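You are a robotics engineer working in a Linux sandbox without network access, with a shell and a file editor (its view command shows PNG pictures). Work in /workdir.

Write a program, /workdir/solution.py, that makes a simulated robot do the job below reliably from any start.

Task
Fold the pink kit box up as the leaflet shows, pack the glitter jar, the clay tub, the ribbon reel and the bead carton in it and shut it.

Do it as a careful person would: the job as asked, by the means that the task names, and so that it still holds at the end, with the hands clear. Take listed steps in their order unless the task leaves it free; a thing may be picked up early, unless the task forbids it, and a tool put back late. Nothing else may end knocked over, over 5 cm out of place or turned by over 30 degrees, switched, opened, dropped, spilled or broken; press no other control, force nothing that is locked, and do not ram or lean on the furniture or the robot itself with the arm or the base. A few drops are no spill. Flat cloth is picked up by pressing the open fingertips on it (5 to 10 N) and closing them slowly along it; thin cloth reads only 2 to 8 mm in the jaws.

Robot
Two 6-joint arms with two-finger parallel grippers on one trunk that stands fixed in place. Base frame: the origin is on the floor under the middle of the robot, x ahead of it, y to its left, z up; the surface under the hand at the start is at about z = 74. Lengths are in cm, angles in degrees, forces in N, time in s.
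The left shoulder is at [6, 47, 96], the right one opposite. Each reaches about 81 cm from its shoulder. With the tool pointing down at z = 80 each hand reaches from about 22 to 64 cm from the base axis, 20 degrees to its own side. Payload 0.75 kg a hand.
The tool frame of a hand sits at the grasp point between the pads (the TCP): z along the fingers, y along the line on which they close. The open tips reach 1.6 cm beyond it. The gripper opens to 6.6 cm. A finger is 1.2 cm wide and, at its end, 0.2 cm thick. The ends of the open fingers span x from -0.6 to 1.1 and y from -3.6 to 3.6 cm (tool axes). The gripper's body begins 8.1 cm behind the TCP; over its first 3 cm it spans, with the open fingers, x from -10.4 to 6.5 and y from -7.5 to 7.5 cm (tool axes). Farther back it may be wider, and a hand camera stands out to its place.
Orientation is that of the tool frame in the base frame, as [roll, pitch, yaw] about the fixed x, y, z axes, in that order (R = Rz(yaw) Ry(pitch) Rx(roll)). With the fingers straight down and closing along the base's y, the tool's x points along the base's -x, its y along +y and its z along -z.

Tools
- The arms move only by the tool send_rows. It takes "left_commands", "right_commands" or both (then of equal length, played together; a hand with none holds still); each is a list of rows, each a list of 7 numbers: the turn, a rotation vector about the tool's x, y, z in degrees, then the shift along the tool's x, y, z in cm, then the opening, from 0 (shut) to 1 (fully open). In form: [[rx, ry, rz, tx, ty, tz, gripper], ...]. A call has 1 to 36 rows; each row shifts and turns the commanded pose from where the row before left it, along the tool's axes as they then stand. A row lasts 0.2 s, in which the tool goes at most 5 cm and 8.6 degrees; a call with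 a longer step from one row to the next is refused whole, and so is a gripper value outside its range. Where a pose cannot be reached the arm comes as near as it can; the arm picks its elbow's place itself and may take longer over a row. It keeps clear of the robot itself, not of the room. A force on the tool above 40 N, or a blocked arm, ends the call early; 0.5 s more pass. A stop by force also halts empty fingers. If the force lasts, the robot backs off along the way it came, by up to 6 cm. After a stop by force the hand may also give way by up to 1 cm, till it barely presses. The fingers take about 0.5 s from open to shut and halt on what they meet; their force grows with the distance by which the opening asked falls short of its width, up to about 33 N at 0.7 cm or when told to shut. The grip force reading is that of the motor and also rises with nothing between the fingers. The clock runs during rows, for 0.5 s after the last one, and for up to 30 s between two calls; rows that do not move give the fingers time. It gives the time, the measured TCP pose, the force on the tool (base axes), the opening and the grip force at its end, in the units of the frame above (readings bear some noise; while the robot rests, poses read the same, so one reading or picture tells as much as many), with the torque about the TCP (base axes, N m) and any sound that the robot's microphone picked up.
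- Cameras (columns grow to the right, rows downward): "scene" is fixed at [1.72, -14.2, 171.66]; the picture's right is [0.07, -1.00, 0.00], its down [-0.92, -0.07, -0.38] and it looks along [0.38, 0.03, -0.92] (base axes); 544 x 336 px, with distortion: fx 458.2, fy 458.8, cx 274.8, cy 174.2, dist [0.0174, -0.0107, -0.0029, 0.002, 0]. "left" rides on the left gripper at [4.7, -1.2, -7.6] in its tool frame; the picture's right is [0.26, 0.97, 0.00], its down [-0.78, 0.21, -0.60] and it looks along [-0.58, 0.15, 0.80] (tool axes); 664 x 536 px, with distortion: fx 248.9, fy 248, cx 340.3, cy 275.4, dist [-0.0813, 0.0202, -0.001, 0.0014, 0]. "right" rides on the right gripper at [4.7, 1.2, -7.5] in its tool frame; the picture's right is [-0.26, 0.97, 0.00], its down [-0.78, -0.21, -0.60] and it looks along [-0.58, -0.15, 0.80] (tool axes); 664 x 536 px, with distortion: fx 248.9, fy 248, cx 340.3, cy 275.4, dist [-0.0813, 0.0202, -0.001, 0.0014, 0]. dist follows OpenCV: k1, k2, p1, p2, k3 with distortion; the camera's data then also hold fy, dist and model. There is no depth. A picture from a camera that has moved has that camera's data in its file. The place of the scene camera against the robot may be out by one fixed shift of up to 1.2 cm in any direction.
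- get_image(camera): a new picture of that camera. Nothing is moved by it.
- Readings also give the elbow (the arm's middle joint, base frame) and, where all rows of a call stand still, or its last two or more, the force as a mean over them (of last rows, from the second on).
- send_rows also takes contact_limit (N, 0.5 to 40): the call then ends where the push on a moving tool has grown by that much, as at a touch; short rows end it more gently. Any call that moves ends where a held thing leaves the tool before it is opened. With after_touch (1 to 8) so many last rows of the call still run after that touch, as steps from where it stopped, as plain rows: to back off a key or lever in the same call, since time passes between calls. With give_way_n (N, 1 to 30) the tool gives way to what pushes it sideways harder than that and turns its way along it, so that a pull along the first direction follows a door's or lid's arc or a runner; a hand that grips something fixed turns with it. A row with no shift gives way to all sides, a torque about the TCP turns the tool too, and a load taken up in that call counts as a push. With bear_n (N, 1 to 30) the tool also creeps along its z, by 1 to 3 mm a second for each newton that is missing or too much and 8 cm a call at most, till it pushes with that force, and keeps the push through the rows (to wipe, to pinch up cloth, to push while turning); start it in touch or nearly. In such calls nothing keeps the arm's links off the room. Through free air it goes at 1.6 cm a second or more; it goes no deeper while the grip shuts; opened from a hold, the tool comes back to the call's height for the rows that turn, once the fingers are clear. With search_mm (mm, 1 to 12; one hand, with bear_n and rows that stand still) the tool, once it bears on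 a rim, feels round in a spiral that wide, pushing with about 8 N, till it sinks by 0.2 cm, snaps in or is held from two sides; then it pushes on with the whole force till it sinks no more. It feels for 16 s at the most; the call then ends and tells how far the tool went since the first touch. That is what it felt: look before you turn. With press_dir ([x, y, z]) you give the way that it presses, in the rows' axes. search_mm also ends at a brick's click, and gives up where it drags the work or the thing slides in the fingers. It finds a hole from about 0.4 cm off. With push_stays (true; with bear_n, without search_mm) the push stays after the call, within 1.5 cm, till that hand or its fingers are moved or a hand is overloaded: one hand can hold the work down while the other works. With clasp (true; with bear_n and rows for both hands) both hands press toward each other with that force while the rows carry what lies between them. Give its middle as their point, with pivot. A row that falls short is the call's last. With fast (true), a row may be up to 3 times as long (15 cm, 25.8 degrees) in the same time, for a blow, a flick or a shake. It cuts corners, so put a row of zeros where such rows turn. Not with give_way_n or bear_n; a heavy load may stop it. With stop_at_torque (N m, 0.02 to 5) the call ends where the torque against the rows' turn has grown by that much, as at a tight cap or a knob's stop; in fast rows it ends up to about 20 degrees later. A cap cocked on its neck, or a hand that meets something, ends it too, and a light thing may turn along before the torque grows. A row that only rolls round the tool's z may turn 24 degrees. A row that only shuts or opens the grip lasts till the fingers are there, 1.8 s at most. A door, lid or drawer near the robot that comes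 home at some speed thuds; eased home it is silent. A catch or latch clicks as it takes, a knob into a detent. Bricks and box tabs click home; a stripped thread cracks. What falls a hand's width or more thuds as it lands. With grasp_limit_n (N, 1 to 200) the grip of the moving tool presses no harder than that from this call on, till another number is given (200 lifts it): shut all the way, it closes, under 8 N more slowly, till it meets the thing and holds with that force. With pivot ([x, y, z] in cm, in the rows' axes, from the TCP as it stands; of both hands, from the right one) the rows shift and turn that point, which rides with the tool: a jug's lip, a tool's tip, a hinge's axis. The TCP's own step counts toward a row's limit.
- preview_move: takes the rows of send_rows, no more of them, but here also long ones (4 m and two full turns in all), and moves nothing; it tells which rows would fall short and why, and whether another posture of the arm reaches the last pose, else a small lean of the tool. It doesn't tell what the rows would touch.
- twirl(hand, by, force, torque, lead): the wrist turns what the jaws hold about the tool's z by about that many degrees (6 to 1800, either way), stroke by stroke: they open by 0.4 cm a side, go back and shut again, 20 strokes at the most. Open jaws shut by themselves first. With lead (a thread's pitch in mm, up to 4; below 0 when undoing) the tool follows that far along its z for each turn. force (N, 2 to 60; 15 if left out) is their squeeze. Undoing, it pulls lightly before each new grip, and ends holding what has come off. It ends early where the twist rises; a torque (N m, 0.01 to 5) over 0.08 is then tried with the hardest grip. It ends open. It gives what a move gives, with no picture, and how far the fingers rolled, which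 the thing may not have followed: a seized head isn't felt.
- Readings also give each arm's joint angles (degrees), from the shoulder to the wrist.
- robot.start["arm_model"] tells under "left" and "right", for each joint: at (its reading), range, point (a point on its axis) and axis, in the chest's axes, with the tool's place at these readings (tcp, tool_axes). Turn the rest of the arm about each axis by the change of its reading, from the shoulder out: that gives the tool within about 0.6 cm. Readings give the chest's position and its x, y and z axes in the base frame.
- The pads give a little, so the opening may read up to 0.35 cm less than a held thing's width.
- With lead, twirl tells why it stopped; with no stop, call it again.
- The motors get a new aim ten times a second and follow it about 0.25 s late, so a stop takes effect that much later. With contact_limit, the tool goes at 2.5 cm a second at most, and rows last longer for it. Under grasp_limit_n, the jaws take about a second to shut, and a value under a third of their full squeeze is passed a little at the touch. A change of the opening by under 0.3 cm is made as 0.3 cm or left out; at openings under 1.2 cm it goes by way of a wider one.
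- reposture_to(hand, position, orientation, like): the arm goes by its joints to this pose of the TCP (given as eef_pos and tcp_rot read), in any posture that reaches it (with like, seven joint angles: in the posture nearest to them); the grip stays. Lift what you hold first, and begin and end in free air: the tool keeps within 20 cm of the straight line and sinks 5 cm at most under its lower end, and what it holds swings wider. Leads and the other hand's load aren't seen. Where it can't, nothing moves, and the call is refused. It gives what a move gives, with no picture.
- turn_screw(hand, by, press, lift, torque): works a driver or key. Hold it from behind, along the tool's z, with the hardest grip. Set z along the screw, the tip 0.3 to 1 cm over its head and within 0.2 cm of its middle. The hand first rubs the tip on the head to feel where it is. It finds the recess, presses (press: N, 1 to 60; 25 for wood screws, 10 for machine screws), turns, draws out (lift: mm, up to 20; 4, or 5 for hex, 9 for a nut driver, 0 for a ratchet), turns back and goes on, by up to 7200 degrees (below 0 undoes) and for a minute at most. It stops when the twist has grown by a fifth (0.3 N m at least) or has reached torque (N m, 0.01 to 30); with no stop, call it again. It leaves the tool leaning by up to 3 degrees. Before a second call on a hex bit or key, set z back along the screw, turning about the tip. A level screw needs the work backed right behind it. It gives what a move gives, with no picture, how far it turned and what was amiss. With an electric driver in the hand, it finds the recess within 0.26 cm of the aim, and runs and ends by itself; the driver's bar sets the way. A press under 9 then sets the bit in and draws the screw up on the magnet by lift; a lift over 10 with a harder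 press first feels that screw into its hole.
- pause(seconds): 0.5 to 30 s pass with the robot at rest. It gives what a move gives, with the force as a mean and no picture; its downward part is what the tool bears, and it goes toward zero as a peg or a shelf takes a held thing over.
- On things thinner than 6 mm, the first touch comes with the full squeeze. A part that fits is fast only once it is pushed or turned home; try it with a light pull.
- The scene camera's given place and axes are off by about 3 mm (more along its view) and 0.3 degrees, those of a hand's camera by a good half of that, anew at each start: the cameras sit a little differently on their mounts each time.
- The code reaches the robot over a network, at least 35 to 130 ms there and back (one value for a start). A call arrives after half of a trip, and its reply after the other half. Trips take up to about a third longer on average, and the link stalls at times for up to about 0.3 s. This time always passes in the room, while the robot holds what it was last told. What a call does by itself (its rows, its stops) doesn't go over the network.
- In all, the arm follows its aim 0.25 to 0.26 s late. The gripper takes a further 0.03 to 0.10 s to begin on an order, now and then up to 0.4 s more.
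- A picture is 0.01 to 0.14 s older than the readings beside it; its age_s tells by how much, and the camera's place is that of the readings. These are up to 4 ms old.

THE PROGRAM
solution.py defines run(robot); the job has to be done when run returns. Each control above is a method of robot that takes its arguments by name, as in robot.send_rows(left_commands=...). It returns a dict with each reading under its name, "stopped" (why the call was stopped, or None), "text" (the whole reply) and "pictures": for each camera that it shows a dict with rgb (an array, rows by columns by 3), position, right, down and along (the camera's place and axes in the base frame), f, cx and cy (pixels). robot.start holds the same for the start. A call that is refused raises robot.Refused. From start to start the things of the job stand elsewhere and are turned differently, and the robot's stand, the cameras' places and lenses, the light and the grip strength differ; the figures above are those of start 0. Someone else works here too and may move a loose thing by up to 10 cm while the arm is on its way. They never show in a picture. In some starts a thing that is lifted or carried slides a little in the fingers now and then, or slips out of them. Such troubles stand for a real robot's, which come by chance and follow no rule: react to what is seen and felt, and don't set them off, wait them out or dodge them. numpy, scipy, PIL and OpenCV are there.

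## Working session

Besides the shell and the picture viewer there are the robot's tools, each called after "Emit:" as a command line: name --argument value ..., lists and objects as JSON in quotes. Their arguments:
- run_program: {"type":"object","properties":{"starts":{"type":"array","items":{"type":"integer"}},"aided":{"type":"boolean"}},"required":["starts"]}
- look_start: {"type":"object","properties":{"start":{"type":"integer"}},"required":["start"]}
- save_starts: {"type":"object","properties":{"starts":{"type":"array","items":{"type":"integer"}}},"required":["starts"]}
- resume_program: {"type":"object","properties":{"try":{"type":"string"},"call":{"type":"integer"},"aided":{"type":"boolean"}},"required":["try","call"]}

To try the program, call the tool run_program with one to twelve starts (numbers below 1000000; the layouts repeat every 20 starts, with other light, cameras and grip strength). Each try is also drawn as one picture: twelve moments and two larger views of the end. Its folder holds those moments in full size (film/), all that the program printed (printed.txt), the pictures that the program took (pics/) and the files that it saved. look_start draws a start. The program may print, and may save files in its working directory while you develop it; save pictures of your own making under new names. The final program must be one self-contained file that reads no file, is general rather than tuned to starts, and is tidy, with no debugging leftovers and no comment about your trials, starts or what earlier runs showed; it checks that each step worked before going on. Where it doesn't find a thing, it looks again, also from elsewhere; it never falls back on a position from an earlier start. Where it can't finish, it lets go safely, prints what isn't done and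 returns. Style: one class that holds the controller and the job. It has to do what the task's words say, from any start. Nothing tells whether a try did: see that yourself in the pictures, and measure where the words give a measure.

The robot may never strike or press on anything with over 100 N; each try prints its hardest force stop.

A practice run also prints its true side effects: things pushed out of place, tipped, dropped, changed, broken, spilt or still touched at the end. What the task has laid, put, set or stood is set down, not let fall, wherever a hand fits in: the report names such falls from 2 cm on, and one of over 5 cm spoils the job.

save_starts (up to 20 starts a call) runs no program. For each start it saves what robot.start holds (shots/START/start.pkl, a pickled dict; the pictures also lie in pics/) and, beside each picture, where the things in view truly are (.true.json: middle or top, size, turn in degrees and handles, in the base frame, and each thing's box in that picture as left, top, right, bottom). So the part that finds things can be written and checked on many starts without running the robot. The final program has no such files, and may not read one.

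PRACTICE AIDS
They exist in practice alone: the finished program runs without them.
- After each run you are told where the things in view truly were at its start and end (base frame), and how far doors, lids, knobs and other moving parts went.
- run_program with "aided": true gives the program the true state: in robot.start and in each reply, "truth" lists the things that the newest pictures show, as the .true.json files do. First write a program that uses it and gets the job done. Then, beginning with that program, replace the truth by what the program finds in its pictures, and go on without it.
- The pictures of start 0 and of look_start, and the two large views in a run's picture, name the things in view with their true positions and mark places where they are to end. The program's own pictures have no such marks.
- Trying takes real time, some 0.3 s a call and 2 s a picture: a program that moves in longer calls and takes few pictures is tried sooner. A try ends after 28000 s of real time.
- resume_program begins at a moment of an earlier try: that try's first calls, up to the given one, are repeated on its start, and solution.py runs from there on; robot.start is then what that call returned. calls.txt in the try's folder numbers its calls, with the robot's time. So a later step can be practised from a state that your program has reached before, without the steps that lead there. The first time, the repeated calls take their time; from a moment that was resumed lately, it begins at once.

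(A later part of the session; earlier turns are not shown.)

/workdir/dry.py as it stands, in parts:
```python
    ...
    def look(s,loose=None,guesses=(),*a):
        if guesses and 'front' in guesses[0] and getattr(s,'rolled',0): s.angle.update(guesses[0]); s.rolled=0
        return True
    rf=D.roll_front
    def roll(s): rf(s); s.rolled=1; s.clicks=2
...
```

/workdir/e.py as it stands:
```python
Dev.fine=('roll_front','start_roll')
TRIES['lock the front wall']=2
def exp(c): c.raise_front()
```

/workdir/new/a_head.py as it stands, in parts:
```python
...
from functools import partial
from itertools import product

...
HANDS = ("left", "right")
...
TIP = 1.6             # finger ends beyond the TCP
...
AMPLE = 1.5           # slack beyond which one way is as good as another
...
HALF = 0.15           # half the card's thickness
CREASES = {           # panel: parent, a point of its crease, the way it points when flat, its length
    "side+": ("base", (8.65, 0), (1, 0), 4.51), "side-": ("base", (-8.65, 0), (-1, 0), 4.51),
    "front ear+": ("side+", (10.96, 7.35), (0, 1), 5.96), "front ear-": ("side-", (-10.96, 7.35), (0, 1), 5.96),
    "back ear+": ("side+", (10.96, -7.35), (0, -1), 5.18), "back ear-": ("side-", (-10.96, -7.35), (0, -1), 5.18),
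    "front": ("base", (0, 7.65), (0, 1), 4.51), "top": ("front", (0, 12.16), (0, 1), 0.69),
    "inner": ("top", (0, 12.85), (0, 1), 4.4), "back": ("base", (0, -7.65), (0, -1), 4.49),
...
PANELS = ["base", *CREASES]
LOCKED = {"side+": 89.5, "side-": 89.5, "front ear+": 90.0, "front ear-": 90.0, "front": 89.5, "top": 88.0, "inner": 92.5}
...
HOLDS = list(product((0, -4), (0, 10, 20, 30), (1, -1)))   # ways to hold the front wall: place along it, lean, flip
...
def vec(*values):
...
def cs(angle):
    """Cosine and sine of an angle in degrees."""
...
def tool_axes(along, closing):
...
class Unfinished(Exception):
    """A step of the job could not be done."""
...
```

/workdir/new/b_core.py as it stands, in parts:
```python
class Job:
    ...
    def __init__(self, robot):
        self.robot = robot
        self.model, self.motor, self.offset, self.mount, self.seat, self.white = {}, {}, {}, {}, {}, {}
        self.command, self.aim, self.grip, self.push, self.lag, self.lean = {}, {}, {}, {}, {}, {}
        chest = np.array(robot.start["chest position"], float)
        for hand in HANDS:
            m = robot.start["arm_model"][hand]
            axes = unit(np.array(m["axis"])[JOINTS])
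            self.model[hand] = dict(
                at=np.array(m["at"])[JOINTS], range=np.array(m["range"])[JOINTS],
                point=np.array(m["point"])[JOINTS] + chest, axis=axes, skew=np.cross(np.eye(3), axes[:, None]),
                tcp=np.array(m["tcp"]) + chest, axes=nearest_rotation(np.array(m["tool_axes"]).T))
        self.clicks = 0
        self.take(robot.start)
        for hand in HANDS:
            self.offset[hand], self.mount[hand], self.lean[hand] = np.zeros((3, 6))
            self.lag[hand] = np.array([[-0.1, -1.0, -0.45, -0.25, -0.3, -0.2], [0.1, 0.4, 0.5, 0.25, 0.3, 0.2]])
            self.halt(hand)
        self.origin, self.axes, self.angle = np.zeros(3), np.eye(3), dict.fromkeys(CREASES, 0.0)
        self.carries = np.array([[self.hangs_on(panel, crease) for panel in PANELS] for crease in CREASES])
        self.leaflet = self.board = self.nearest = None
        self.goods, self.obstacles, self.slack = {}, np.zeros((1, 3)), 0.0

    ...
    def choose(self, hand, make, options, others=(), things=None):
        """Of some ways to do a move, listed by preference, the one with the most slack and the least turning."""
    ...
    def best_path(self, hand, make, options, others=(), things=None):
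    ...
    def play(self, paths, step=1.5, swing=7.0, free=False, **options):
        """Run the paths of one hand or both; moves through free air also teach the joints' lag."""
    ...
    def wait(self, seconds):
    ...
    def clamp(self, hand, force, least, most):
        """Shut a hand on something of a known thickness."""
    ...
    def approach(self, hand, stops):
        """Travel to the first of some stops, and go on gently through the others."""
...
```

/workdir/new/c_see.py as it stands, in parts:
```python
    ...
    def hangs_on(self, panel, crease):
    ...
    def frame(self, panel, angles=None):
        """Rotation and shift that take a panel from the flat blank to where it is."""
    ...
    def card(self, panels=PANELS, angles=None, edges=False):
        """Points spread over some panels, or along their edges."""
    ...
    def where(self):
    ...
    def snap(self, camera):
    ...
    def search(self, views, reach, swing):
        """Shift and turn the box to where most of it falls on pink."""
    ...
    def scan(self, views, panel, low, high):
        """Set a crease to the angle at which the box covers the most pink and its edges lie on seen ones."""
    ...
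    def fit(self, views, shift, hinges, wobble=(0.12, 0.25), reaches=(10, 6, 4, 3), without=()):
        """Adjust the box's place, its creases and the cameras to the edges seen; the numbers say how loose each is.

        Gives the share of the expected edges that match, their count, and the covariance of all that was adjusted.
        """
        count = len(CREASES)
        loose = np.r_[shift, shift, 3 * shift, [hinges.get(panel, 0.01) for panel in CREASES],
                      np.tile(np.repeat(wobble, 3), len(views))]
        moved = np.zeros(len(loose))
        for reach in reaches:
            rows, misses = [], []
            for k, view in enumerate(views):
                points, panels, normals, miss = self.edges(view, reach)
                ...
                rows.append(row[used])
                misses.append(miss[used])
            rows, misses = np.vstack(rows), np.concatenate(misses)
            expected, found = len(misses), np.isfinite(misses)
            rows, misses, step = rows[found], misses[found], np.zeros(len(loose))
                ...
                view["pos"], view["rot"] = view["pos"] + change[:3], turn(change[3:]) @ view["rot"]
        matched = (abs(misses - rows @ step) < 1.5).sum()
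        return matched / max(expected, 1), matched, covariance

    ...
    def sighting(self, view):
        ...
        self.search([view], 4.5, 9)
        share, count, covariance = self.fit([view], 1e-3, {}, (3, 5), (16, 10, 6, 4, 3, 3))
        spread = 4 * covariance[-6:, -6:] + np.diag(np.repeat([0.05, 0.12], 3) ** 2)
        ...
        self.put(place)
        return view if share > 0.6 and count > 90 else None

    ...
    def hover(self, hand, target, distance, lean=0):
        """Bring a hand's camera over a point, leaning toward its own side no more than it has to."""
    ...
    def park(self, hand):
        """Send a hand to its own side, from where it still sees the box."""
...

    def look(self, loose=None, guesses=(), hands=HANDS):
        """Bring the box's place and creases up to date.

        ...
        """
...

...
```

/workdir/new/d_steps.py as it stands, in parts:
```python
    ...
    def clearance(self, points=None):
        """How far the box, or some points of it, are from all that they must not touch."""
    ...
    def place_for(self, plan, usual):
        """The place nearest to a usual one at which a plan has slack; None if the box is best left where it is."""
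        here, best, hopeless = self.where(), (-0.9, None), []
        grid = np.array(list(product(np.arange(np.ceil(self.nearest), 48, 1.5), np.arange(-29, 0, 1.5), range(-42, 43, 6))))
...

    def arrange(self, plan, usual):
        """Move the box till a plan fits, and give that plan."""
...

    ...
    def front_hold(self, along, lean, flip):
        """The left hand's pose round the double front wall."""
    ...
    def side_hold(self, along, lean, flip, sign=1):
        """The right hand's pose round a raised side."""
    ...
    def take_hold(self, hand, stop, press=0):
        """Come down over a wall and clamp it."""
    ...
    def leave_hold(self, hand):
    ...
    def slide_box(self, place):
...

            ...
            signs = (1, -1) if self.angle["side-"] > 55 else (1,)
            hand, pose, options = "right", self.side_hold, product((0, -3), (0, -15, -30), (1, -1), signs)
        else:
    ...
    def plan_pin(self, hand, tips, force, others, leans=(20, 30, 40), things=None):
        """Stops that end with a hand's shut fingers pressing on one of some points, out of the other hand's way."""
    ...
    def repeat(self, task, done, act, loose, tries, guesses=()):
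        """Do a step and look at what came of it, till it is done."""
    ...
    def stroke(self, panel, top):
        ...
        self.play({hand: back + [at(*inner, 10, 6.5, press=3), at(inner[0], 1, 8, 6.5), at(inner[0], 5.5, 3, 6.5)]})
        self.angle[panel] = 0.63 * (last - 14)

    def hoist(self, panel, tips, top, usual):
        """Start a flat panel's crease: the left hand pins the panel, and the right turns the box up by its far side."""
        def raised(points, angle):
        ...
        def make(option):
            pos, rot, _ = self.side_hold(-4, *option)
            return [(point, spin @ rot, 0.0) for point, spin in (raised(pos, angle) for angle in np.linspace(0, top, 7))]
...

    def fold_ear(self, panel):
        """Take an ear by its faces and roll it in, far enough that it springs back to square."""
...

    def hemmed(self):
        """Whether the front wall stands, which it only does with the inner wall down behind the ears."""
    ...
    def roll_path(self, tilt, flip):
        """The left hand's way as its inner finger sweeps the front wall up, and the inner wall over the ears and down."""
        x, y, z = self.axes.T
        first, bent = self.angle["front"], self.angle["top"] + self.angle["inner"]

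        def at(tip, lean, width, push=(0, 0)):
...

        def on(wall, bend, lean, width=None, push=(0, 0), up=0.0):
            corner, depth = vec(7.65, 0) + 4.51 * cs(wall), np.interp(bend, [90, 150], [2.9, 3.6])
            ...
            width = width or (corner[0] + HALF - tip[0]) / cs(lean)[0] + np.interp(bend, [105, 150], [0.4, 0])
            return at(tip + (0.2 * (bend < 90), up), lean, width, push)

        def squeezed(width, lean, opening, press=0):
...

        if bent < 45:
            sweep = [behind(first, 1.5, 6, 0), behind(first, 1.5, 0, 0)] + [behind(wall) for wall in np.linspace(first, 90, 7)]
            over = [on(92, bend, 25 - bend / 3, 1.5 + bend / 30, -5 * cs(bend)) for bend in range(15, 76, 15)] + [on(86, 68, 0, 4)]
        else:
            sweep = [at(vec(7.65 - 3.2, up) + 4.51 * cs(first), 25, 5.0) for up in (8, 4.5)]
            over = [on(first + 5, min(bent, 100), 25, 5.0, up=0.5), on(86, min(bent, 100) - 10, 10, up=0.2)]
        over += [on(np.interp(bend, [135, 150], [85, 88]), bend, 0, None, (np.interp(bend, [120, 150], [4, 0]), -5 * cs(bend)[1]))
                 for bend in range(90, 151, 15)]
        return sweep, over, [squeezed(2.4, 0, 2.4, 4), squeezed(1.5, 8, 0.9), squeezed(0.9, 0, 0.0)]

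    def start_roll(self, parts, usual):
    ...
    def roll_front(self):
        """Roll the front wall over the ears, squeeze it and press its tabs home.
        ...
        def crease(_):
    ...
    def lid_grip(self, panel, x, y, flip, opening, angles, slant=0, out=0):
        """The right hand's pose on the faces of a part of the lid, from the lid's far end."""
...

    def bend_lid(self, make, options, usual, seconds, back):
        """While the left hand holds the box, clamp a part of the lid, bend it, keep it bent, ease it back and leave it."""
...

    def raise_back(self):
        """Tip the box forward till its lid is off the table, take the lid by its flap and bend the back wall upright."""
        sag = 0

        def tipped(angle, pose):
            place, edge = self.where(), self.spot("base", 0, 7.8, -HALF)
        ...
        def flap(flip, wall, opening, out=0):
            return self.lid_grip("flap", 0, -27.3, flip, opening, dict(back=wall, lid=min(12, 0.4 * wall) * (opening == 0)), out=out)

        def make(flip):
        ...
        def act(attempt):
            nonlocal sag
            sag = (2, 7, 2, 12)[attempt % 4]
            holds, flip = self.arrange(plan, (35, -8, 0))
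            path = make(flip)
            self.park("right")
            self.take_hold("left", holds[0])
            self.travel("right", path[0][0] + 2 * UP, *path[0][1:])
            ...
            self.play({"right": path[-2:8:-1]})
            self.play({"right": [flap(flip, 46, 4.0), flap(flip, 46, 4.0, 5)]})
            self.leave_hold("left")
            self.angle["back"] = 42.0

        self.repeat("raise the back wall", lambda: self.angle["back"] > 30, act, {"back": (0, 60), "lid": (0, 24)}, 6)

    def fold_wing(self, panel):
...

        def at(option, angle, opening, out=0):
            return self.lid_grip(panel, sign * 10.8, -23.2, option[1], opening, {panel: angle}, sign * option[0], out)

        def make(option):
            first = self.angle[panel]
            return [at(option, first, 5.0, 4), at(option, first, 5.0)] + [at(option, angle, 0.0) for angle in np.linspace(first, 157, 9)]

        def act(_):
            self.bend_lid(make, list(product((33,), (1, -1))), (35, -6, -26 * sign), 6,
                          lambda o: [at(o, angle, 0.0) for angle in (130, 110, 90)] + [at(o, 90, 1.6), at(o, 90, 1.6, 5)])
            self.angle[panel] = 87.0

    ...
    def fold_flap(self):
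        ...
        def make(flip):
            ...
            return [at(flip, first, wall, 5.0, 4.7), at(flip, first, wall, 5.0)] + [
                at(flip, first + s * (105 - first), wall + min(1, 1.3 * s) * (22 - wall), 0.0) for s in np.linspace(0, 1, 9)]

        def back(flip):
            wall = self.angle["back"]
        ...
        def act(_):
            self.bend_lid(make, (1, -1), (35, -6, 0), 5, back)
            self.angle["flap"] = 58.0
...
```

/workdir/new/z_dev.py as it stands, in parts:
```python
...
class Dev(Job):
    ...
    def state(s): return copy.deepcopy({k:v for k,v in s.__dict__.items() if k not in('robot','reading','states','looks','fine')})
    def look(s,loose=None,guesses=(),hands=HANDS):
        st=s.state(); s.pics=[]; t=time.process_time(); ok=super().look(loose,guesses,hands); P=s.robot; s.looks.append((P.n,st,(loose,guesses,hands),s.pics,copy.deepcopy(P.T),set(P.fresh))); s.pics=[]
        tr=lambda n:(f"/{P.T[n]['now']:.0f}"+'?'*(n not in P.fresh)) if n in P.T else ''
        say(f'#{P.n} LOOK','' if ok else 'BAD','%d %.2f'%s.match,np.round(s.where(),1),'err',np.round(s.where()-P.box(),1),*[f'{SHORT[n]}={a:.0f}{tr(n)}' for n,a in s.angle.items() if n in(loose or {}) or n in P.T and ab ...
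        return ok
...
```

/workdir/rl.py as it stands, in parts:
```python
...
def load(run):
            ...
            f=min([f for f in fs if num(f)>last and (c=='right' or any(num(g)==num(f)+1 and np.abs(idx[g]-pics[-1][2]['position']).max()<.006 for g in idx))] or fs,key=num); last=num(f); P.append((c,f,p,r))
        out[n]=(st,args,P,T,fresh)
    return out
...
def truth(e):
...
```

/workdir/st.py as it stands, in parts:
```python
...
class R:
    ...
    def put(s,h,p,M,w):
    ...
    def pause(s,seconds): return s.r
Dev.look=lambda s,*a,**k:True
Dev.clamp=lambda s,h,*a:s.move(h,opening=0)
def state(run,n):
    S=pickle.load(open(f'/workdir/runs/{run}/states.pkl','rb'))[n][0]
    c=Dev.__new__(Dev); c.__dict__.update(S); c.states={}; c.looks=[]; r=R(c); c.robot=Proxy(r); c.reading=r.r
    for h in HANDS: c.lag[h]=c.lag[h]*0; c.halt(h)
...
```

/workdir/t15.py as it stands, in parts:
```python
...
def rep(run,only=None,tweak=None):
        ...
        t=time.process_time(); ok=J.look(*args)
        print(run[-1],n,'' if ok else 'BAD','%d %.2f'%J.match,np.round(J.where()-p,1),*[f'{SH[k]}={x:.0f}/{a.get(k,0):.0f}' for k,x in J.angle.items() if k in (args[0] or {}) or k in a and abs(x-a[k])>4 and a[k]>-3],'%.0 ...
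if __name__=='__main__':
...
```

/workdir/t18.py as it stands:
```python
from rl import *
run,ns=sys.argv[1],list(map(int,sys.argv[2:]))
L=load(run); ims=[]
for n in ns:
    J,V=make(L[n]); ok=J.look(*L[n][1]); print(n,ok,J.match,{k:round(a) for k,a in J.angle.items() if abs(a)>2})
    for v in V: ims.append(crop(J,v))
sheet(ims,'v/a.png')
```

```bash
cd /workdir && python3 - <<'E'
import re
def sub(f,a,b,n=1):
    s=open(f).read(); assert s.count(a)>=1,(f,a); assert n==0 or s.count(a)==n,(f,a,s.count(a)); open(f,'w').write(s.replace(a,b))
C,D='new/c_see.py','new/d_steps.py'
s=open(C).read(); i=s.index('    def look(self')
open(C,'w').write(s[:i]+'''    def look(self, loose, guesses):
        """Bring the box's place and creases up to date; gives the count of edge points seen on the first loose panel, or None.

        loose gives the ranges of the creases that may have changed much, guesses some other angles that they may have come to.
        """
        views, place, angles, best = [self.snap(hand) for hand in HANDS], self.where(), self.angle, (0, 0)
        hinges = {panel: 1.5 for panel in CREASES if abs(angles[panel]) > 3 and not (panel in LOCKED and self.hemmed())}
        hinges.update(dict.fromkeys(loose, 8))
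        for reach in (0, 3, 12):
            for guess in ({}, *guesses):
                self.put(place)
                self.angle, fresh = {**angles, **guess}, [dict(view) for view in views]
                if reach:
                    self.search(fresh, reach, 4.5 * reach)
                self.fit(fresh, 1.5, {}, reaches=(14, 8), without=loose)
                for panel, (low, high) in loose.items():
                    self.scan(fresh, panel, low, high)
                share, matches, _ = self.fit(fresh, 1.0, hinges, reaches=(7, 5, 3, 3))
                best = max(best, (len(matches), share, self.where(), self.angle, matches), key=lambda entry: entry[0] * entry[1])
            if best[0] > 100 and best[1] > 0.7:
                break
        good = best[0] > 60 and best[1] > 0.5
        self.put(best[2] if good else place)
        self.angle = best[3] if good else angles
        return sum(self.hangs_on(PANELS[k], next(iter(loose), "base")) for k in best[4]) if good else None

    def survey(self, loose=None, guesses=()):
        """Look at the box from above with the right hand, and from elsewhere if that does not tell."""
        with suppress(Unfinished):
            self.park("left")
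        middle, counts = self.card().mean(0), []
        focus = (middle + 2 * self.crease(next(iter(loose)))[0]) / 3 if loose else self.origin
        for target, distance, lean in ((middle, 28, 0), (focus, 30, 0), (middle, 38, 16), (focus + (8, 0, 0), 38, 0), (focus - (8, 0, 0), 38, 0)):
            with suppress(Unfinished):
                self.hover("right", target, distance, lean)
            counts.append(self.look(loose or {}, guesses))
            if (counts[-1] or 0) >= 12:
                return
        if set(counts) == {None}:
            raise Unfinished("the box could not be made out")
''')
sub(C,"Gives the share of the expected edges that match, their count, and the covariance of all that was adjusted.","Gives the share of the expected edge points that match, their panels, and the covariance of all that was adjusted.")
sub(C,"            rows, misses = [], []\n            for k, view","            rows, misses, owners = [], [], []\n            for k, view")
sub(C,"                misses.append(miss[used])\n","                misses.append(miss[used])\n                owners.append(panels[used])\n")
sub(C,"""        matched = (abs(misses - rows @ step) < 1.5).sum()
        return matched / max(expected, 1), matched, covariance""","""        matches = np.concatenate(owners)[found][abs(misses - rows @ step) < 1.5]
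        return len(matches) / max(expected, 1), matches, covariance""")
sub(C,"share, count, covariance = self.fit","share, matches, covariance = self.fit")
sub(C,"share > 0.6 and count > 90","share > 0.6 and len(matches) > 90")
sub('new/b_core.py','self.offset[hand], self.mount[hand], self.lean[hand] = np.zeros((3, 6))','self.offset[hand], self.mount[hand], self.lean[hand] = np.zeros((3, 6))')

# two-pass place search
s=open(D).read(); i=s.index('        here, best, hopeless = self.where()'); j=s.index('    def arrange(')
open(D,'w').write(s[:i]+'''        here, best, tried, weights = self.where(), (-0.9, None), [], vec(1, 1, 0.2)
        grid = np.array(list(product(np.arange(np.ceil(self.nearest), 48, 1.5), np.arange(-29, 0, 1.5), range(-42, 43, 6))))
        places = [None, *grid[np.argsort(np.linalg.norm((grid - usual) * weights, axis=1))]]
        for spread, enough, most in ((1, 0.9, 45), (0.35, 0.3, 160)):
            for place in places:
                spot = here if place is None else place
                if best[0] > enough or len(tried) >= most:
                    break
                if any(np.linalg.norm((spot - other) * weights) < spread * reach for other, reach in tried):
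                    continue
                self.put(spot)
                self.slack = min(AMPLE, self.clearance() + 1)
                if place is None or self.slack >= 1:
                    try:
                        plan()
                    except Unfinished:
                        self.slack = min(self.slack, -1)
                    best = max(best, (self.slack + (0.45 if place is None else -len(tried) / 400), place), key=lambda entry: entry[0])
                    tried.append((spot, np.clip(2.5 - 2 * self.slack, 1.6, 3.5)))
        self.put(here)
        return best[1]

'''+s[j:])

# ears: one bend routine for ears, wings and flap
s=open(D).read(); i=s.index('    def fold_ear('); j=s.index('    def hemmed(')
open(D,'w').write(s[:i]+'''    def bend(self, make, options, usual, force, seconds, back):
        """While the left hand steadies the box, clamp a panel, bend it, keep it bent, ease it back and leave it."""
        def plan():
            if self.hemmed():
                hold = self.best_path("left", lambda o: [self.front_hold(*o)], HOLDS)
                return hold, self.choose("right", make, options, hold)
            path = make(option := self.choose("right", make, options))
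            tips = sorted((self.spot("inner", x, 16.2, HALF) for x in (-6.5, 0, 6.5)), key=lambda tip: -np.linalg.norm(tip - path[0][0]))
            return self.plan_pin("left", tips, 10, path[1::2], (10, 20, 30, 40)), option

        steady, option = self.arrange(plan, usual)
        path = make(option)
        if self.hemmed():
            self.take_hold("left", steady[0], 12)
        else:
            self.park("right")
            self.approach("left", steady)
        self.approach("right", [stop for stop in path if stop[2]])
        self.clamp("right", force, 0.08, 0.6)
        self.play({"right": [stop for stop in path if not stop[2]]}, swing=8)
        self.wait(seconds)
        for _, stops in groupby(back(option), key=lambda stop: stop[2]):
            self.play({"right": list(stops)}, swing=8)
        (self.leave_hold if self.hemmed() else self.unpin)("left")

    def fold_ear(self, panel):
        """Take an ear by its faces and roll it in, far enough that it springs back to square."""
        side, sign = "side" + panel[-1], 1 if panel[-1] == "+" else -1
        y = 11.65 if "front" in panel else -11.25

        def at(flip, angle, opening, lift=0, lead=0):
            rot, _ = self.frame(panel, {panel: max(angle, lead), side: 88})
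            grip = tool_axes(-sign * rot[:, 0], rot[:, 2] * flip)
            return self.spot(panel, sign * (11.4 + lift), y, 0, {panel: angle, side: min(self.angle[side], 88)}) - grip[:, 2] * TIP, grip, opening

        def make(option):
            (flip, lead), first = option, self.angle[panel]
            opening = 2.8 + lead / 25
            return [at(flip, first, opening, 4, lead), at(flip, first, opening, 0, lead), at(flip, max(first, lead), opening)] + [
                at(flip, angle, 0.0) for angle in np.linspace(max(first, lead), 148, 10)[1:]]

        def back(option):
            return [at(option[0], *stop) for stop in ((134, 0.0), (120, 0.0), (105, 0.0), (90, 0.0), (90, 2.0), (90, 2.0, 4))]

        def act(_):
            flips, usual = ((1,), (35, -14, -15)) if panel == "front ear-" else ((1, -1), (36, -15, -6))
            self.bend(make, list(product(flips, (0, 15, 30))), usual, 15, 7, back)
            self.angle[panel] = 88.0

        self.repeat("fold an ear in", lambda: self.angle[panel] > 80, act, {panel: (-24, 102)}, 5)

'''+s[j:])
s=open(D).read(); i=s.index('    def bend_lid('); j=s.index('    def raise_back(')
open(D,'w').write(s[:i]+s[j:])
sub(D,"self.bend_lid(make, list(product((33,), (1, -1))), (35, -6, -26 * sign), 6,\n                          lambda o","self.bend(make, (1, -1), (35, -6, -26 * sign), 30, 6,\n                      lambda o")
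sub(D,"""        def at(option, angle, opening, out=0):
            return self.lid_grip(panel, sign * 10.8, -23.2, option[1], opening, {panel: angle}, sign * option[0], out)

        def make(option):
            first = self.angle[panel]
            return [at(option, first, 5.0, 4), at(option, first, 5.0)] + [at(option, angle, 0.0) for angle in np.linspace(first, 157, 9)]
""","""        def at(flip, angle, opening, out=0):
            return self.lid_grip(panel, sign * 10.8, -23.2, flip, opening, {panel: angle}, sign * 33, out)

        def make(flip):
            first = self.angle[panel]
            return [at(flip, first, 5.0, 4), at(flip, first, 5.0)] + [at(flip, angle, 0.0) for angle in np.linspace(first, 157, 9)[1:]]

        def back(flip):
            return [at(flip, *stop) for stop in ((130, 0.0), (110, 0.0), (90, 0.0), (90, 1.6), (90, 1.6, 5))]
""")
sub(D,"""30, 6,
                      lambda o: [at(o, angle, 0.0) for angle in (130, 110, 90)] + [at(o, 90, 1.6), at(o, 90, 1.6, 5)])""","30, 6, back)")
sub(D,"self.bend_lid(make, (1, -1), (35, -6, 0), 5, back)","self.bend(make, (1, -1), (35, -6, 0), 30, 5, back)")
sub(D,"for s in np.linspace(0, 1, 9)]\n\n        def back","for s in np.linspace(0, 1, 9)[1:]]\n\n        def back")
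sub('new/a_head.py','from itertools import product','from itertools import groupby, product')
sub(D,"        self.angle[panel] = 0.63 * (last - 14)\n","""        self.angle[panel] = 0.63 * (last - 14)
        if last > 135:
            self.angle.update({ear + panel[-1]: -9.0 for ear in ("front ear", "back ear")})
""")
# hoist keeps clear of the back ear
sub(D,"pos, rot, _ = self.side_hold(-4, *option)",'pos, rot, _ = self.side_hold(-4 if self.angle["back ear+"] < 45 else -2.6, *option)')
sub(D,"product((0, -3), (0, -15, -30), (1, -1), signs)","product((0, -2.6), (0, -15, -30), (1, -1), signs)")
# back wall
sub(D,"""            return self.lid_grip("flap", 0, -27.3, flip, opening, dict(back=wall, lid=min(12, 0.4 * wall) * (opening == 0)), out=out)
""","""            lid = self.angle["lid"] if opening else np.interp(wall, [0, 30], [self.angle["lid"], 12])
            return self.lid_grip("flap", 0, -27.3, flip, opening, dict(back=wall, lid=lid), out=out)
""")
sub(D,"""            self.play({"right": [flap(flip, 46, 4.0), flap(flip, 46, 4.0, 5)]})
            self.leave_hold("left")
            self.angle["back"] = 42.0

        self.repeat("raise the back wall", lambda: self.angle["back"] > 30, act, {"back": (0, 60), "lid": (0, 24)}, 6)""",
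"""            self.angle.update(back=42.0, lid=self.angle["lid"] / 3)
            self.play({"right": [flap(flip, 46, 4.0), flap(flip, 46, 4.0, 5)]})
            self.leave_hold("left")

        self.repeat("raise the back wall", lambda: self.angle["back"] > 30, act, {"back": (0, 60), "lid": (0, 54)}, 6)""")
sub(D,"""            sag = (2, 7, 2, 12)[attempt % 4]
""","""            sag = (2, 7, 2, 12)[attempt % 4]
            self.survey(dict.fromkeys(("back ear+", "back ear-"), (48, 102)))
            self.fold_ear("back ear+")
            self.fold_ear("back ear-")
""")
sub(D,'"""Tip the box forward till its lid is off the table, take the lid by its flap and bend the back wall upright."""','''"""Tip the box forward till its lid is off the table, take the lid by its flap and bend the back wall upright.

        The back ears are checked first: one that stands out would jam the wall.
        """''')
# second roll
sub(D,"""        if bent < 45:
""","""        if first + bent < 115:
""")
sub(D,"""[on(86, 68, 0, 4)]
        else:
            sweep = [at(vec(7.65 - 3.2, up) + 4.51 * cs(first), 25, 5.0) for up in (8, 4.5)]
            over = [on(first + 5, min(bent, 100), 25, 5.0, up=0.5), on(86, min(bent, 100) - 10, 10, up=0.2)]
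        over += [on(np.interp(bend, [135, 150], [85, 88]), bend, 0, None, (np.interp(bend, [120, 150], [4, 0]), -5 * cs(bend)[1]))
                 for bend in range(90, 151, 15)]
""","""[on(86, 68, 0, 4)]
            over += [down(90), down(105), down(120)]
        else:
            touch = ((self.spot("inner", 0, 15.2, -HALF) - self.origin) @ self.axes)[1:]
            sweep = [at(touch + (0.8, up), 20, 6.0) for up in (5, 1.2)]
            over = [at((6.0, 4.9), 20, 6.0), on(88, 105, 20), down(120, 10)]
        over += [down(135), down(150)]
""")
sub(D,"""        def on(wall, bend, lean, width=None, push=(0, 0), up=0.0):""","""        def on(wall, bend, lean, width=None, push=(0, 0)):""")
sub(D,"""            return at(tip + (0.2 * (bend < 90), up), lean, width, push)
""","""            return at(tip + (0.2 * (bend < 90), 0), lean, width, push)

        def down(bend, lean=0):
            return on(np.interp(bend, [135, 150], [85, 88]), bend, lean, None, (np.interp(bend, [120, 150], [4, 0]), -5 * cs(bend)[1]))
""")
sub(D,'''        """The left hand's way as its inner finger sweeps the front wall up, and the inner wall over the ears and down."""''',
'''        """The left hand's way as its inner finger sweeps the front wall up, and the inner wall over the ears and down.

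        An inner wall that is already bent over is held down instead, while the outer finger brings the front wall up.
        """''')
Z='new/z_dev.py'
sub(Z,"    def look(s,loose=None,guesses=(),hands=HANDS):\n        st=s.state(); s.pics=[]; t=time.process_time(); ok=super().look(loose,guesses,hands); P=s.robot; s.looks.append((P.n,st,(loose,guesses,hands),",
"    def fit(s,*a,**k):\n        r=super().fit(*a,**k); s.match=max(s.match,(len(r[1]),r[0]),key=lambda e:e[0]*e[1]) if k.get('reaches')==(7,5,3,3) else s.match; return r\n    match=(0,0)\n    def look(s,loose,guesses):\n        st=s.state(); s.pics=[]; s.match=(0,0); t=time.process_time(); ok=super().look(loose,guesses); P=s.robot; s.looks.append((P.n,st,(loose,guesses),")
sub(Z,"'' if ok else 'BAD'","'' if ok is not None else 'BAD'")
sub(Z,"'t=%.0f'%s.reading['clock']","*([f'n={ok}'] if ok is not None and ok<12 else []),'t=%.0f'%s.reading['clock']")
sub('dry.py',"        return True\n    rf","        return 99\n    rf")
sub('st.py',"**k:True","**k:99")
sub('rl.py',"out[n]=(st,args,P,T,fresh)","out[n]=(st,(args[0] or {},args[1]),P,T,fresh)")
sub('t15.py',"""'' if ok else 'BAD','%d %.2f'%J.match""","ok")
sub('t18.py',"J.match,","")
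E
cat > t19.py <<'E'
from st import *
c=state('052_start10',275); t=time.time()
c.fold_ear('front ear-'); print(time.time()-t); c.raise_front
E
python3 t19.py; cat > t21.py <<'E'
from rl import *
for run,ns in (('052_start7',(293,303,317,328,365)),('052_start0',(331,367,401)),('052_start9',(335,350,391))):
    L=load(run)
    for n in ns:
        J,V=make(L[n]); p,a=truth(L[n]); J.look(*L[n][1])
        if J.hemmed(): J.angle.update(LOCKED)
        ok=J.look(dict.fromkeys(("back ear+", "back ear-"), (48, 102)),()); print(run,n,ok,*['%.0f/%.0f'%(J.angle[k],a[k]) for k in ('back ear+','back ear-')])
E
python3 t21.py
```

```text
PLACE bend [ 34. -23. -12.] clear 0.2 r:(1,30) stand 1.7 l:(30,0,-30,315) ease 1.2 21s
23.23048734664917
052_start7 293 20 72/72 87/87
052_start7 303 21 72/72 87/87
052_start7 317 25 72/72 87/87
052_start7 328 19 73/72 88/87
052_start7 365 17 72/72 87/86
052_start0 331 21 88/88 87/87
052_start0 367 24 88/88 87/87
052_start0 401 25 87/88 87/87
052_start9 335 25 83/83 88/87
052_start9 350 23 83/83 88/87
052_start9 391 22 83/83 87/87
```

```bash
cd /workdir && sed -i 's/lambda: self.angle\[panel\] > 80, act, {panel: (-24, 102)}/lambda: self.angle[panel] > 84, act, {panel: (-24, 102)}/' new/d_steps.py && ./mk && N=4 timeout 560 python3 dry.py 10 7 && ./mk e.py && cat > t19.py <<'E'
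from st import *
c=state('046_start4',343); print({k:round(a) for k,a in c.angle.items()}); c.roll_front(); print('ok')
E
python3 t19.py
```

```text
PLACE bend [ 37.  -12.5  12. ] clear 0.0 l:(-4,0,1) ease 1.5 r:1 stand 1.6 1s
PLACE pack [ 34.  -12.5   6. ] clear 0.4 l:(40,0,1) goods 1.8 1s
PLACE shut_lid [ 34.  -12.5  -6. ] clear 0.3 r:1 all 3.4 l:1 goods 3.5 l:(12,-2,1) ease 1.1 0s
DONE
PLACE start_roll [32. -8.  0.] clear 1.8 l:(10,1) goods 1.2 r:(20,2,-30,270) goods 0.9 1s
PLACE bend [35.  -6.5 24. ] clear 1.6 l:(0,0,1) goods 4.1 r:1 ease 3.4 0s
PLACE shut_lid [33.5 -6.5  6. ] clear 3.3 r:1 all 3.4 l:1 ease 2.1 l:(0,-2,1) ease 1.9 0s
DONE
== 10 54s
== 7 31s
{'side+': 86, 'side-': 85, 'front ear+': 85, 'front ear-': 89, 'back ear+': 87, 'back ear-': 87, 'front': 56, 'top': 29, 'inner': 53, 'back': 0, 'lid': 0, 'flap': 0, 'wing+': 0, 'wing-': 1}Traceback (most recent call last):
  File "/workdir/t19.py", line 2, in <module>
    c=state('046_start4',343); print({k:round(a) for k,a in c.angle.items()}); c.roll_front(); print('ok')
                                                                               ~~~~~~~~~~~~^^
  File "/tmp/joined2.py", line 1333, in roll_front
    _, over, squeeze = self.start_roll(3, (33, -9, 0))
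                       ~~~~~~~~~~~~~~~^^^^^^^^^^^^^^^^
  File "/tmp/joined2.py", line 1314, in start_roll
    self.approach("right", pin)
    ~~~~~~~~~~~~~^^^^^^^^^^^^^^
  File "/tmp/joined2.py", line 490, in approach
    self.travel(hand, *stops[0][:3])
    ~~~~~~~~~~~^^^^^^^^^^^^^^^^^^^^^
  File "/tmp/joined2.py", line 486, in travel
    self.play({hand: best[1] + [(pos, rot, opening)]}, step=4.2, swing=8.2, free="high")
    ~~~~~~~~~^^^^^^^^^^^^^^^^^^^^^^^^^^^^^^^^^^^^^^^^^^^^^^^^^^^^^^^^^^^^^^^^^^^^^^^^^^^
  File "/tmp/joined2.py", line 1731, in play
    try: super().play(paths,**k)
         ~~~~~~~~~~~~^^^^^^^^^^^
  File "/tmp/joined2.py", line 411, in play
    self.take(self.robot.send_rows(**commands, **options))
    ~~~~~~~~~^^^^^^^^^^^^^^^^^^^^^^^^^^^^^^^^^^^^^^^^^^^^^
  File "/tmp/joined2.py", line 245, in take
    self.clicks += sum(line.count("click") for line in reading.get("text", "").splitlines() if "heard" in line)
    ^^^^^^^^^^^
AttributeError: 'Dev' object has no attribute 'clicks'
```

```bash
cd /workdir && sed -i 's/c.__dict__.update(S); /c.__dict__.update(S); c.clicks=0; /' st.py && python3 t19.py | tail -1
```

```text
ok
```

Emit:
resume_program --try "046_start4" --call 343 --aided true

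```text
start 4: the program ran to its end; ended at 799 s after 29 calls; force stops 0; side effects: none; picture: runs/053_start4/film.png
truly, at the start (base frame, cm): pink kit box middle [35.5, -13.9, 74.1], turned -180.0 degrees; glitter jar middle [39.1, 19.3, 76.5], turned -94.0 degrees; pink kit box inside top [35.5, -14.1, 74.3], turned -180.0 degrees; clay tub middle [38.5, 11.3, 76.4], turned -94.0 degrees; ribbon reel middle [29.1, 20.0, 75.9], turned -94.0 degrees; bead carton middle [28.5, 12.1, 76.0], turned -94.0 degrees; kit goods board middle [33.8, 15.7, 74.4], turned -94.0 degrees; pink kit box right side middle [24.6, -14.0, 74.1], turned to 0.0 degrees (shut 90.0, open 0.0); pink kit box right front ear middle [24.5, -3.8, 74.1], turned to -0.0 degrees (shut 90.0, open 0.0); pink kit box front wall middle [35.4, -4.0, 74.1], turned to -0.0 degrees (shut 90.0, open 0.0); pink kit box inner wall middle [35.4, 1.2, 74.1], turned to 0.0 degrees (shut 90.0, open 0.0); pink kit box wall top middle [35.4, -1.4, 74.1], turned to -0.0 degrees (shut 90.0, open 0.0); pink kit box right back ear middle [24.6, -23.8, 74.1], turned to 0.0 degrees (shut 90.0, open 0.0); pink kit box back wall middle [35.5, -23.8, 74.1], turned to -0.0 degrees (shut 90.0, open 0.0); pink kit box left side middle [46.4, -13.8, 74.1], turned to 0.0 degrees (shut 90.0, open 0.0); pink kit box left front ear middle [46.3, -3.6, 74.1], turned to -0.0 degrees (shut 90.0, open 0.0)
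truly, at the end (base frame, cm): pink kit box middle [30.4, -15.4, 74.1], turned 164.0 degrees; glitter jar middle [39.1, 19.3, 76.5], turned -94.0 degrees; pink kit box inside top [30.4, -15.6, 74.3], turned 164.0 degrees; clay tub middle [38.5, 11.3, 76.4], turned -94.0 degrees; ribbon reel middle [29.1, 20.0, 75.9], turned -94.0 degrees; bead carton middle [28.5, 12.1, 76.0], turned -94.0 degrees; pink kit box left back ear middle [34.2, -24.3, 76.4], turned to 86.3 degrees (shut 90.0, open 0.0); kit goods board middle [33.8, 15.7, 74.4], turned -94.0 degrees; pink kit box left side middle [38.8, -17.8, 76.4], turned to 88.8 degrees (shut 90.0, open 0.0); pink kit box right back ear middle [22.4, -20.8, 76.4], turned to 87.1 degrees (shut 90.0, open 0.0); pink kit box back wall middle [27.6, -24.9, 74.1], turned to -0.0 degrees (shut 90.0, open 0.0); pink kit box wall top middle [32.5, -8.3, 78.7], turned to 80.3 degrees (shut 90.0, open 0.0); pink kit box right side middle [22.1, -12.9, 76.4], turned to 88.8 degrees (shut 90.0, open 0.0); pink kit box inner wall middle [32.4, -8.7, 76.5], turned to 98.7 degrees (shut 90.0, open 0.0); pink kit box front wall middle [32.6, -8.0, 76.4], turned to 89.4 degrees (shut 90.0, open 0.0); pink kit box lid middle [25.0, -33.9, 74.1], turned to -0.0 degrees (shut 90.0, open 0.0)
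truly, parts that move: pink kit box right side turns from 90 (shut) to 0 (open) degrees: 0 at the start, 0 to 90.2 on the way, 88.8 at the end; pink kit box right front ear turns from 90 (shut) to 0 (open) degrees: -0 at the start, -0 to 106.7 on the way, 89.6 at the end; pink kit box front wall turns from 90 (shut) to 0 (open) degrees: -0 at the start, -0 to 89.7 on the way, 89.4 at the end; pink kit box inner wall turns from 90 (shut) to 0 (open) degrees: 0 at the start, 0 to 105.4 on the way, 98.7 at the end; pink kit box wall top turns from 90 (shut) to 0 (open) degrees: -0 at the start, -0 to 88.8 on the way, 80.3 at the end; pink kit box right back ear turns from 90 (shut) to 0 (open) degrees: 0 at the start, 0 to 87.2 on the way, 87.1 at the end; pink kit box back wall turns from 90 (shut) to 0 (open) degrees: -0 at the start, -0.1 to 0.9 on the way, -0 at the end; pink kit box left side turns from 90 (shut) to 0 (open) degrees: 0 at the start, 0 to 89.5 on the way, 88.8 at the end
```

```bash
cd /workdir && ./seg 053_start4 340 400
```

```text
#349 approach l [33.5 -3.7 82.6] e [0.34 -0.32 0.59] [-0.5 -0.4 0.1] F [1 0 3] w 6.16 0.1 | box=(30.1,-15.7,-16.0)
#350 start_roll l [33.4 -3.4 82.1] e [0.21 -0.01 0.11] [-0.3 -0.3 0.2] F [1 -1 2] w 6.16 0.1 | 
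#350 start_roll r [28.1 -21.9 75.8] e [-0.13 0.08 -0.06] [0. -0.1 0.7] F [-1 -2 14] w 0.0 26.1 | 
#351 roll_front l [32.3 -6.5 79.8] e [0.07 0.15 0.16] [0.4 0.2 0.1] F [-3 7 3] w 6.16 0.0 | S-=86 F-=92 FW=68 IW=38 WT=70
#351 roll_front r [28.1 -21.9 75.8] e [-0.13 0.08 -0.06] [0. -0.1 0.7] F [0 -1 12] w 0.0 26.3 | 
#352 roll_front l [31.7 -8.9 79.4] e [0.26 0.2 0.26] [0.3 -0. 0.5] F [-2 4 4] w 4.56 0.1 | S-=90 F-=107 FW=82 IW=40 F+=89
#352 roll_front r [28.1 -21.9 75.8] e [-0.13 0.08 -0.06] [0. -0.1 0.7] F [-1 -2 14] w 0.0 25.9 | 
#353 roll_front l [31.8 -8.5 78.4] e [0.29 0.64 -0.25] [1. 0.2 0.9] F [-5 1 5] w 4.09 3.3 | F-=89 FW=84 IW=68 S+=90
#353 roll_front r [28.1 -21.9 75.8] e [-0.12 0.09 -0.06] [0. -0.1 0.7] F [-1 -1 11] w 0.0 26.1 | 
#354 roll_front l [31.8 -8.6 77.9] e [0.34 0.65 -0.29] [1.1 0.3 1.1] F [-3 6 4] w 3.5 0.9 | S-=89 F-=90 FW=88 IW=67 WT=87 S+=89 F+=90 box=(30.2,-15.6,-16.0)
#354 roll_front r [28.1 -21.9 75.8] e [-0.12 0.1 -0.06] [0. -0.2 0.7] F [0 -2 11] w 0.0 25.6 | 
#355 roll_front l [31.4 -9.4 77.5] e [-0.03 -0.12 0.1 ] [-0.2 0.2 0.3] F [-2 6 4] w 2.8 2.1 | FW=89 IW=60 WT=89
#355 roll_front r [28.1 -21.9 75.8] e [-0.12 0.1 -0.07] [0. -0.2 0.7] F [-1 0 14] w 0.0 25.5 | 
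!! a move ended early: stopped in row 4 (left hand): the held thing left the tool; the commanded pose is now the measured one
#356 roll_front l [31.3 -9.2 76.5] e [0. 0. 0.] [0. 0. 0.] F [-1 -2 0] w 2.49 1.9 | FW=88 IW=72 WT=88 box=(30.2,-15.6,-17.0)
#356 roll_front r [28.1 -21.8 75.8] e [-0.14 0.16 -0.05] [0.3 -0.3 0.7] F [1 -1 3] w 0.0 25.7 | 
#357 roll_front l [31.6 -8.5 76.5] e [0.01 0.08 -0.39] [0.3 -0.1 -0.1] F [4 -10 0] w 1.2 21.6 | FW=90 IW=105 WT=70 box=(30.2,-15.8,-17.0)
#357 roll_front r [28.1 -21.8 75.8] e [-0.12 0.16 -0.04] [0.3 -0.3 0.5] F [2 0 2] w 0.0 25.7 | 
#358 roll_front l [31.6 -8.3 76.6] e [-0.09 0.26 -0.12] [0.6 0.1 0.3] F [-2 6 1] w 0.84 23.5 | IW=102 WT=78 BW=1 box=(30.3,-15.4,-16.0) tilt=1
#358 roll_front r [28.1 -21.8 75.9] e [-0.13 0.23 0.02] [0.4 -0.3 0.6] F [0 0 1] w 0.0 25.4 | 
#359 press_tabs l [31.8 -8.5 76.7] e [0.16 0.06 -0.04] [0.2 -0.2 0.3] F [-1 5 2] w 1.34 0.1 | IW=100 BW=0 tilt=0
#360 press_tabs l [31.6 -7.8 76.5] e [-0.02 0.77 -1.09] [1.9 0.5 0.4] F [2 -4 -4] w 1.34 0.0 | WT=79 box=(30.3,-15.0,-16.0)
#361 clamp l [31.7 -8. 76.5] e [0.08 0.51 -1.01] [1.1 0.2 0.3] F [3 -7 -1] w 0.87 10.3 | WT=80 box=(30.4,-15.2,-17.0)
#362 clamp l [31.8 -8.1 76.7] e [0.15 0.44 -0.9 ] [0.9 0.2 0.3] F [-1 2 0] w 0.87 10.6 | BW=1 box=(30.5,-15.2,-17.0) tilt=1
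#363 press_tabs l [31.7 -8.1 76.1] e [0.09 0.41 -0.14] [-0.2 2.2 1.7] F [0 5 19] w 0.9 11.3 heard: click, click | BW=0 box=(30.4,-15.3,-16.0) tilt=0
#364 pause 
#365 press_tabs l [31.7 -8.1 76.1] e [-0.02 -0.03 -0.08] [-0.1 0.4 0.3] F [2 -9 0] w 0.9 11.8 | 
#366 leave_hold l [31.8 -8.1 76.2] e [0.01 -0.02 -0.02] [-0.1 0.3 0.3] F [0 -2 0] w 3.0 0.0 | FW=89 IW=99
#368 unpin r [28.3 -23.6 85.1] e [0.44 0.39 0.64] [1.5 -0.4 -0.5] F [-1 1 -3] w 0.0 26.1 | box=(30.4,-15.4,-16.0)
#372 LOOK 504 0.85 [30.3 -15.5 -16.5] err [-0.1 -0.1 -0.5] FW=89/89 WT=78/80 IW=93/99 t=799 cpu 12
DONE
```

```bash
cd /workdir && ./mk && tail -1 solution.py | cut -c1-60
```

```text
    finally: pickle.dump(c.states,open('states.pkl','wb')); 
```

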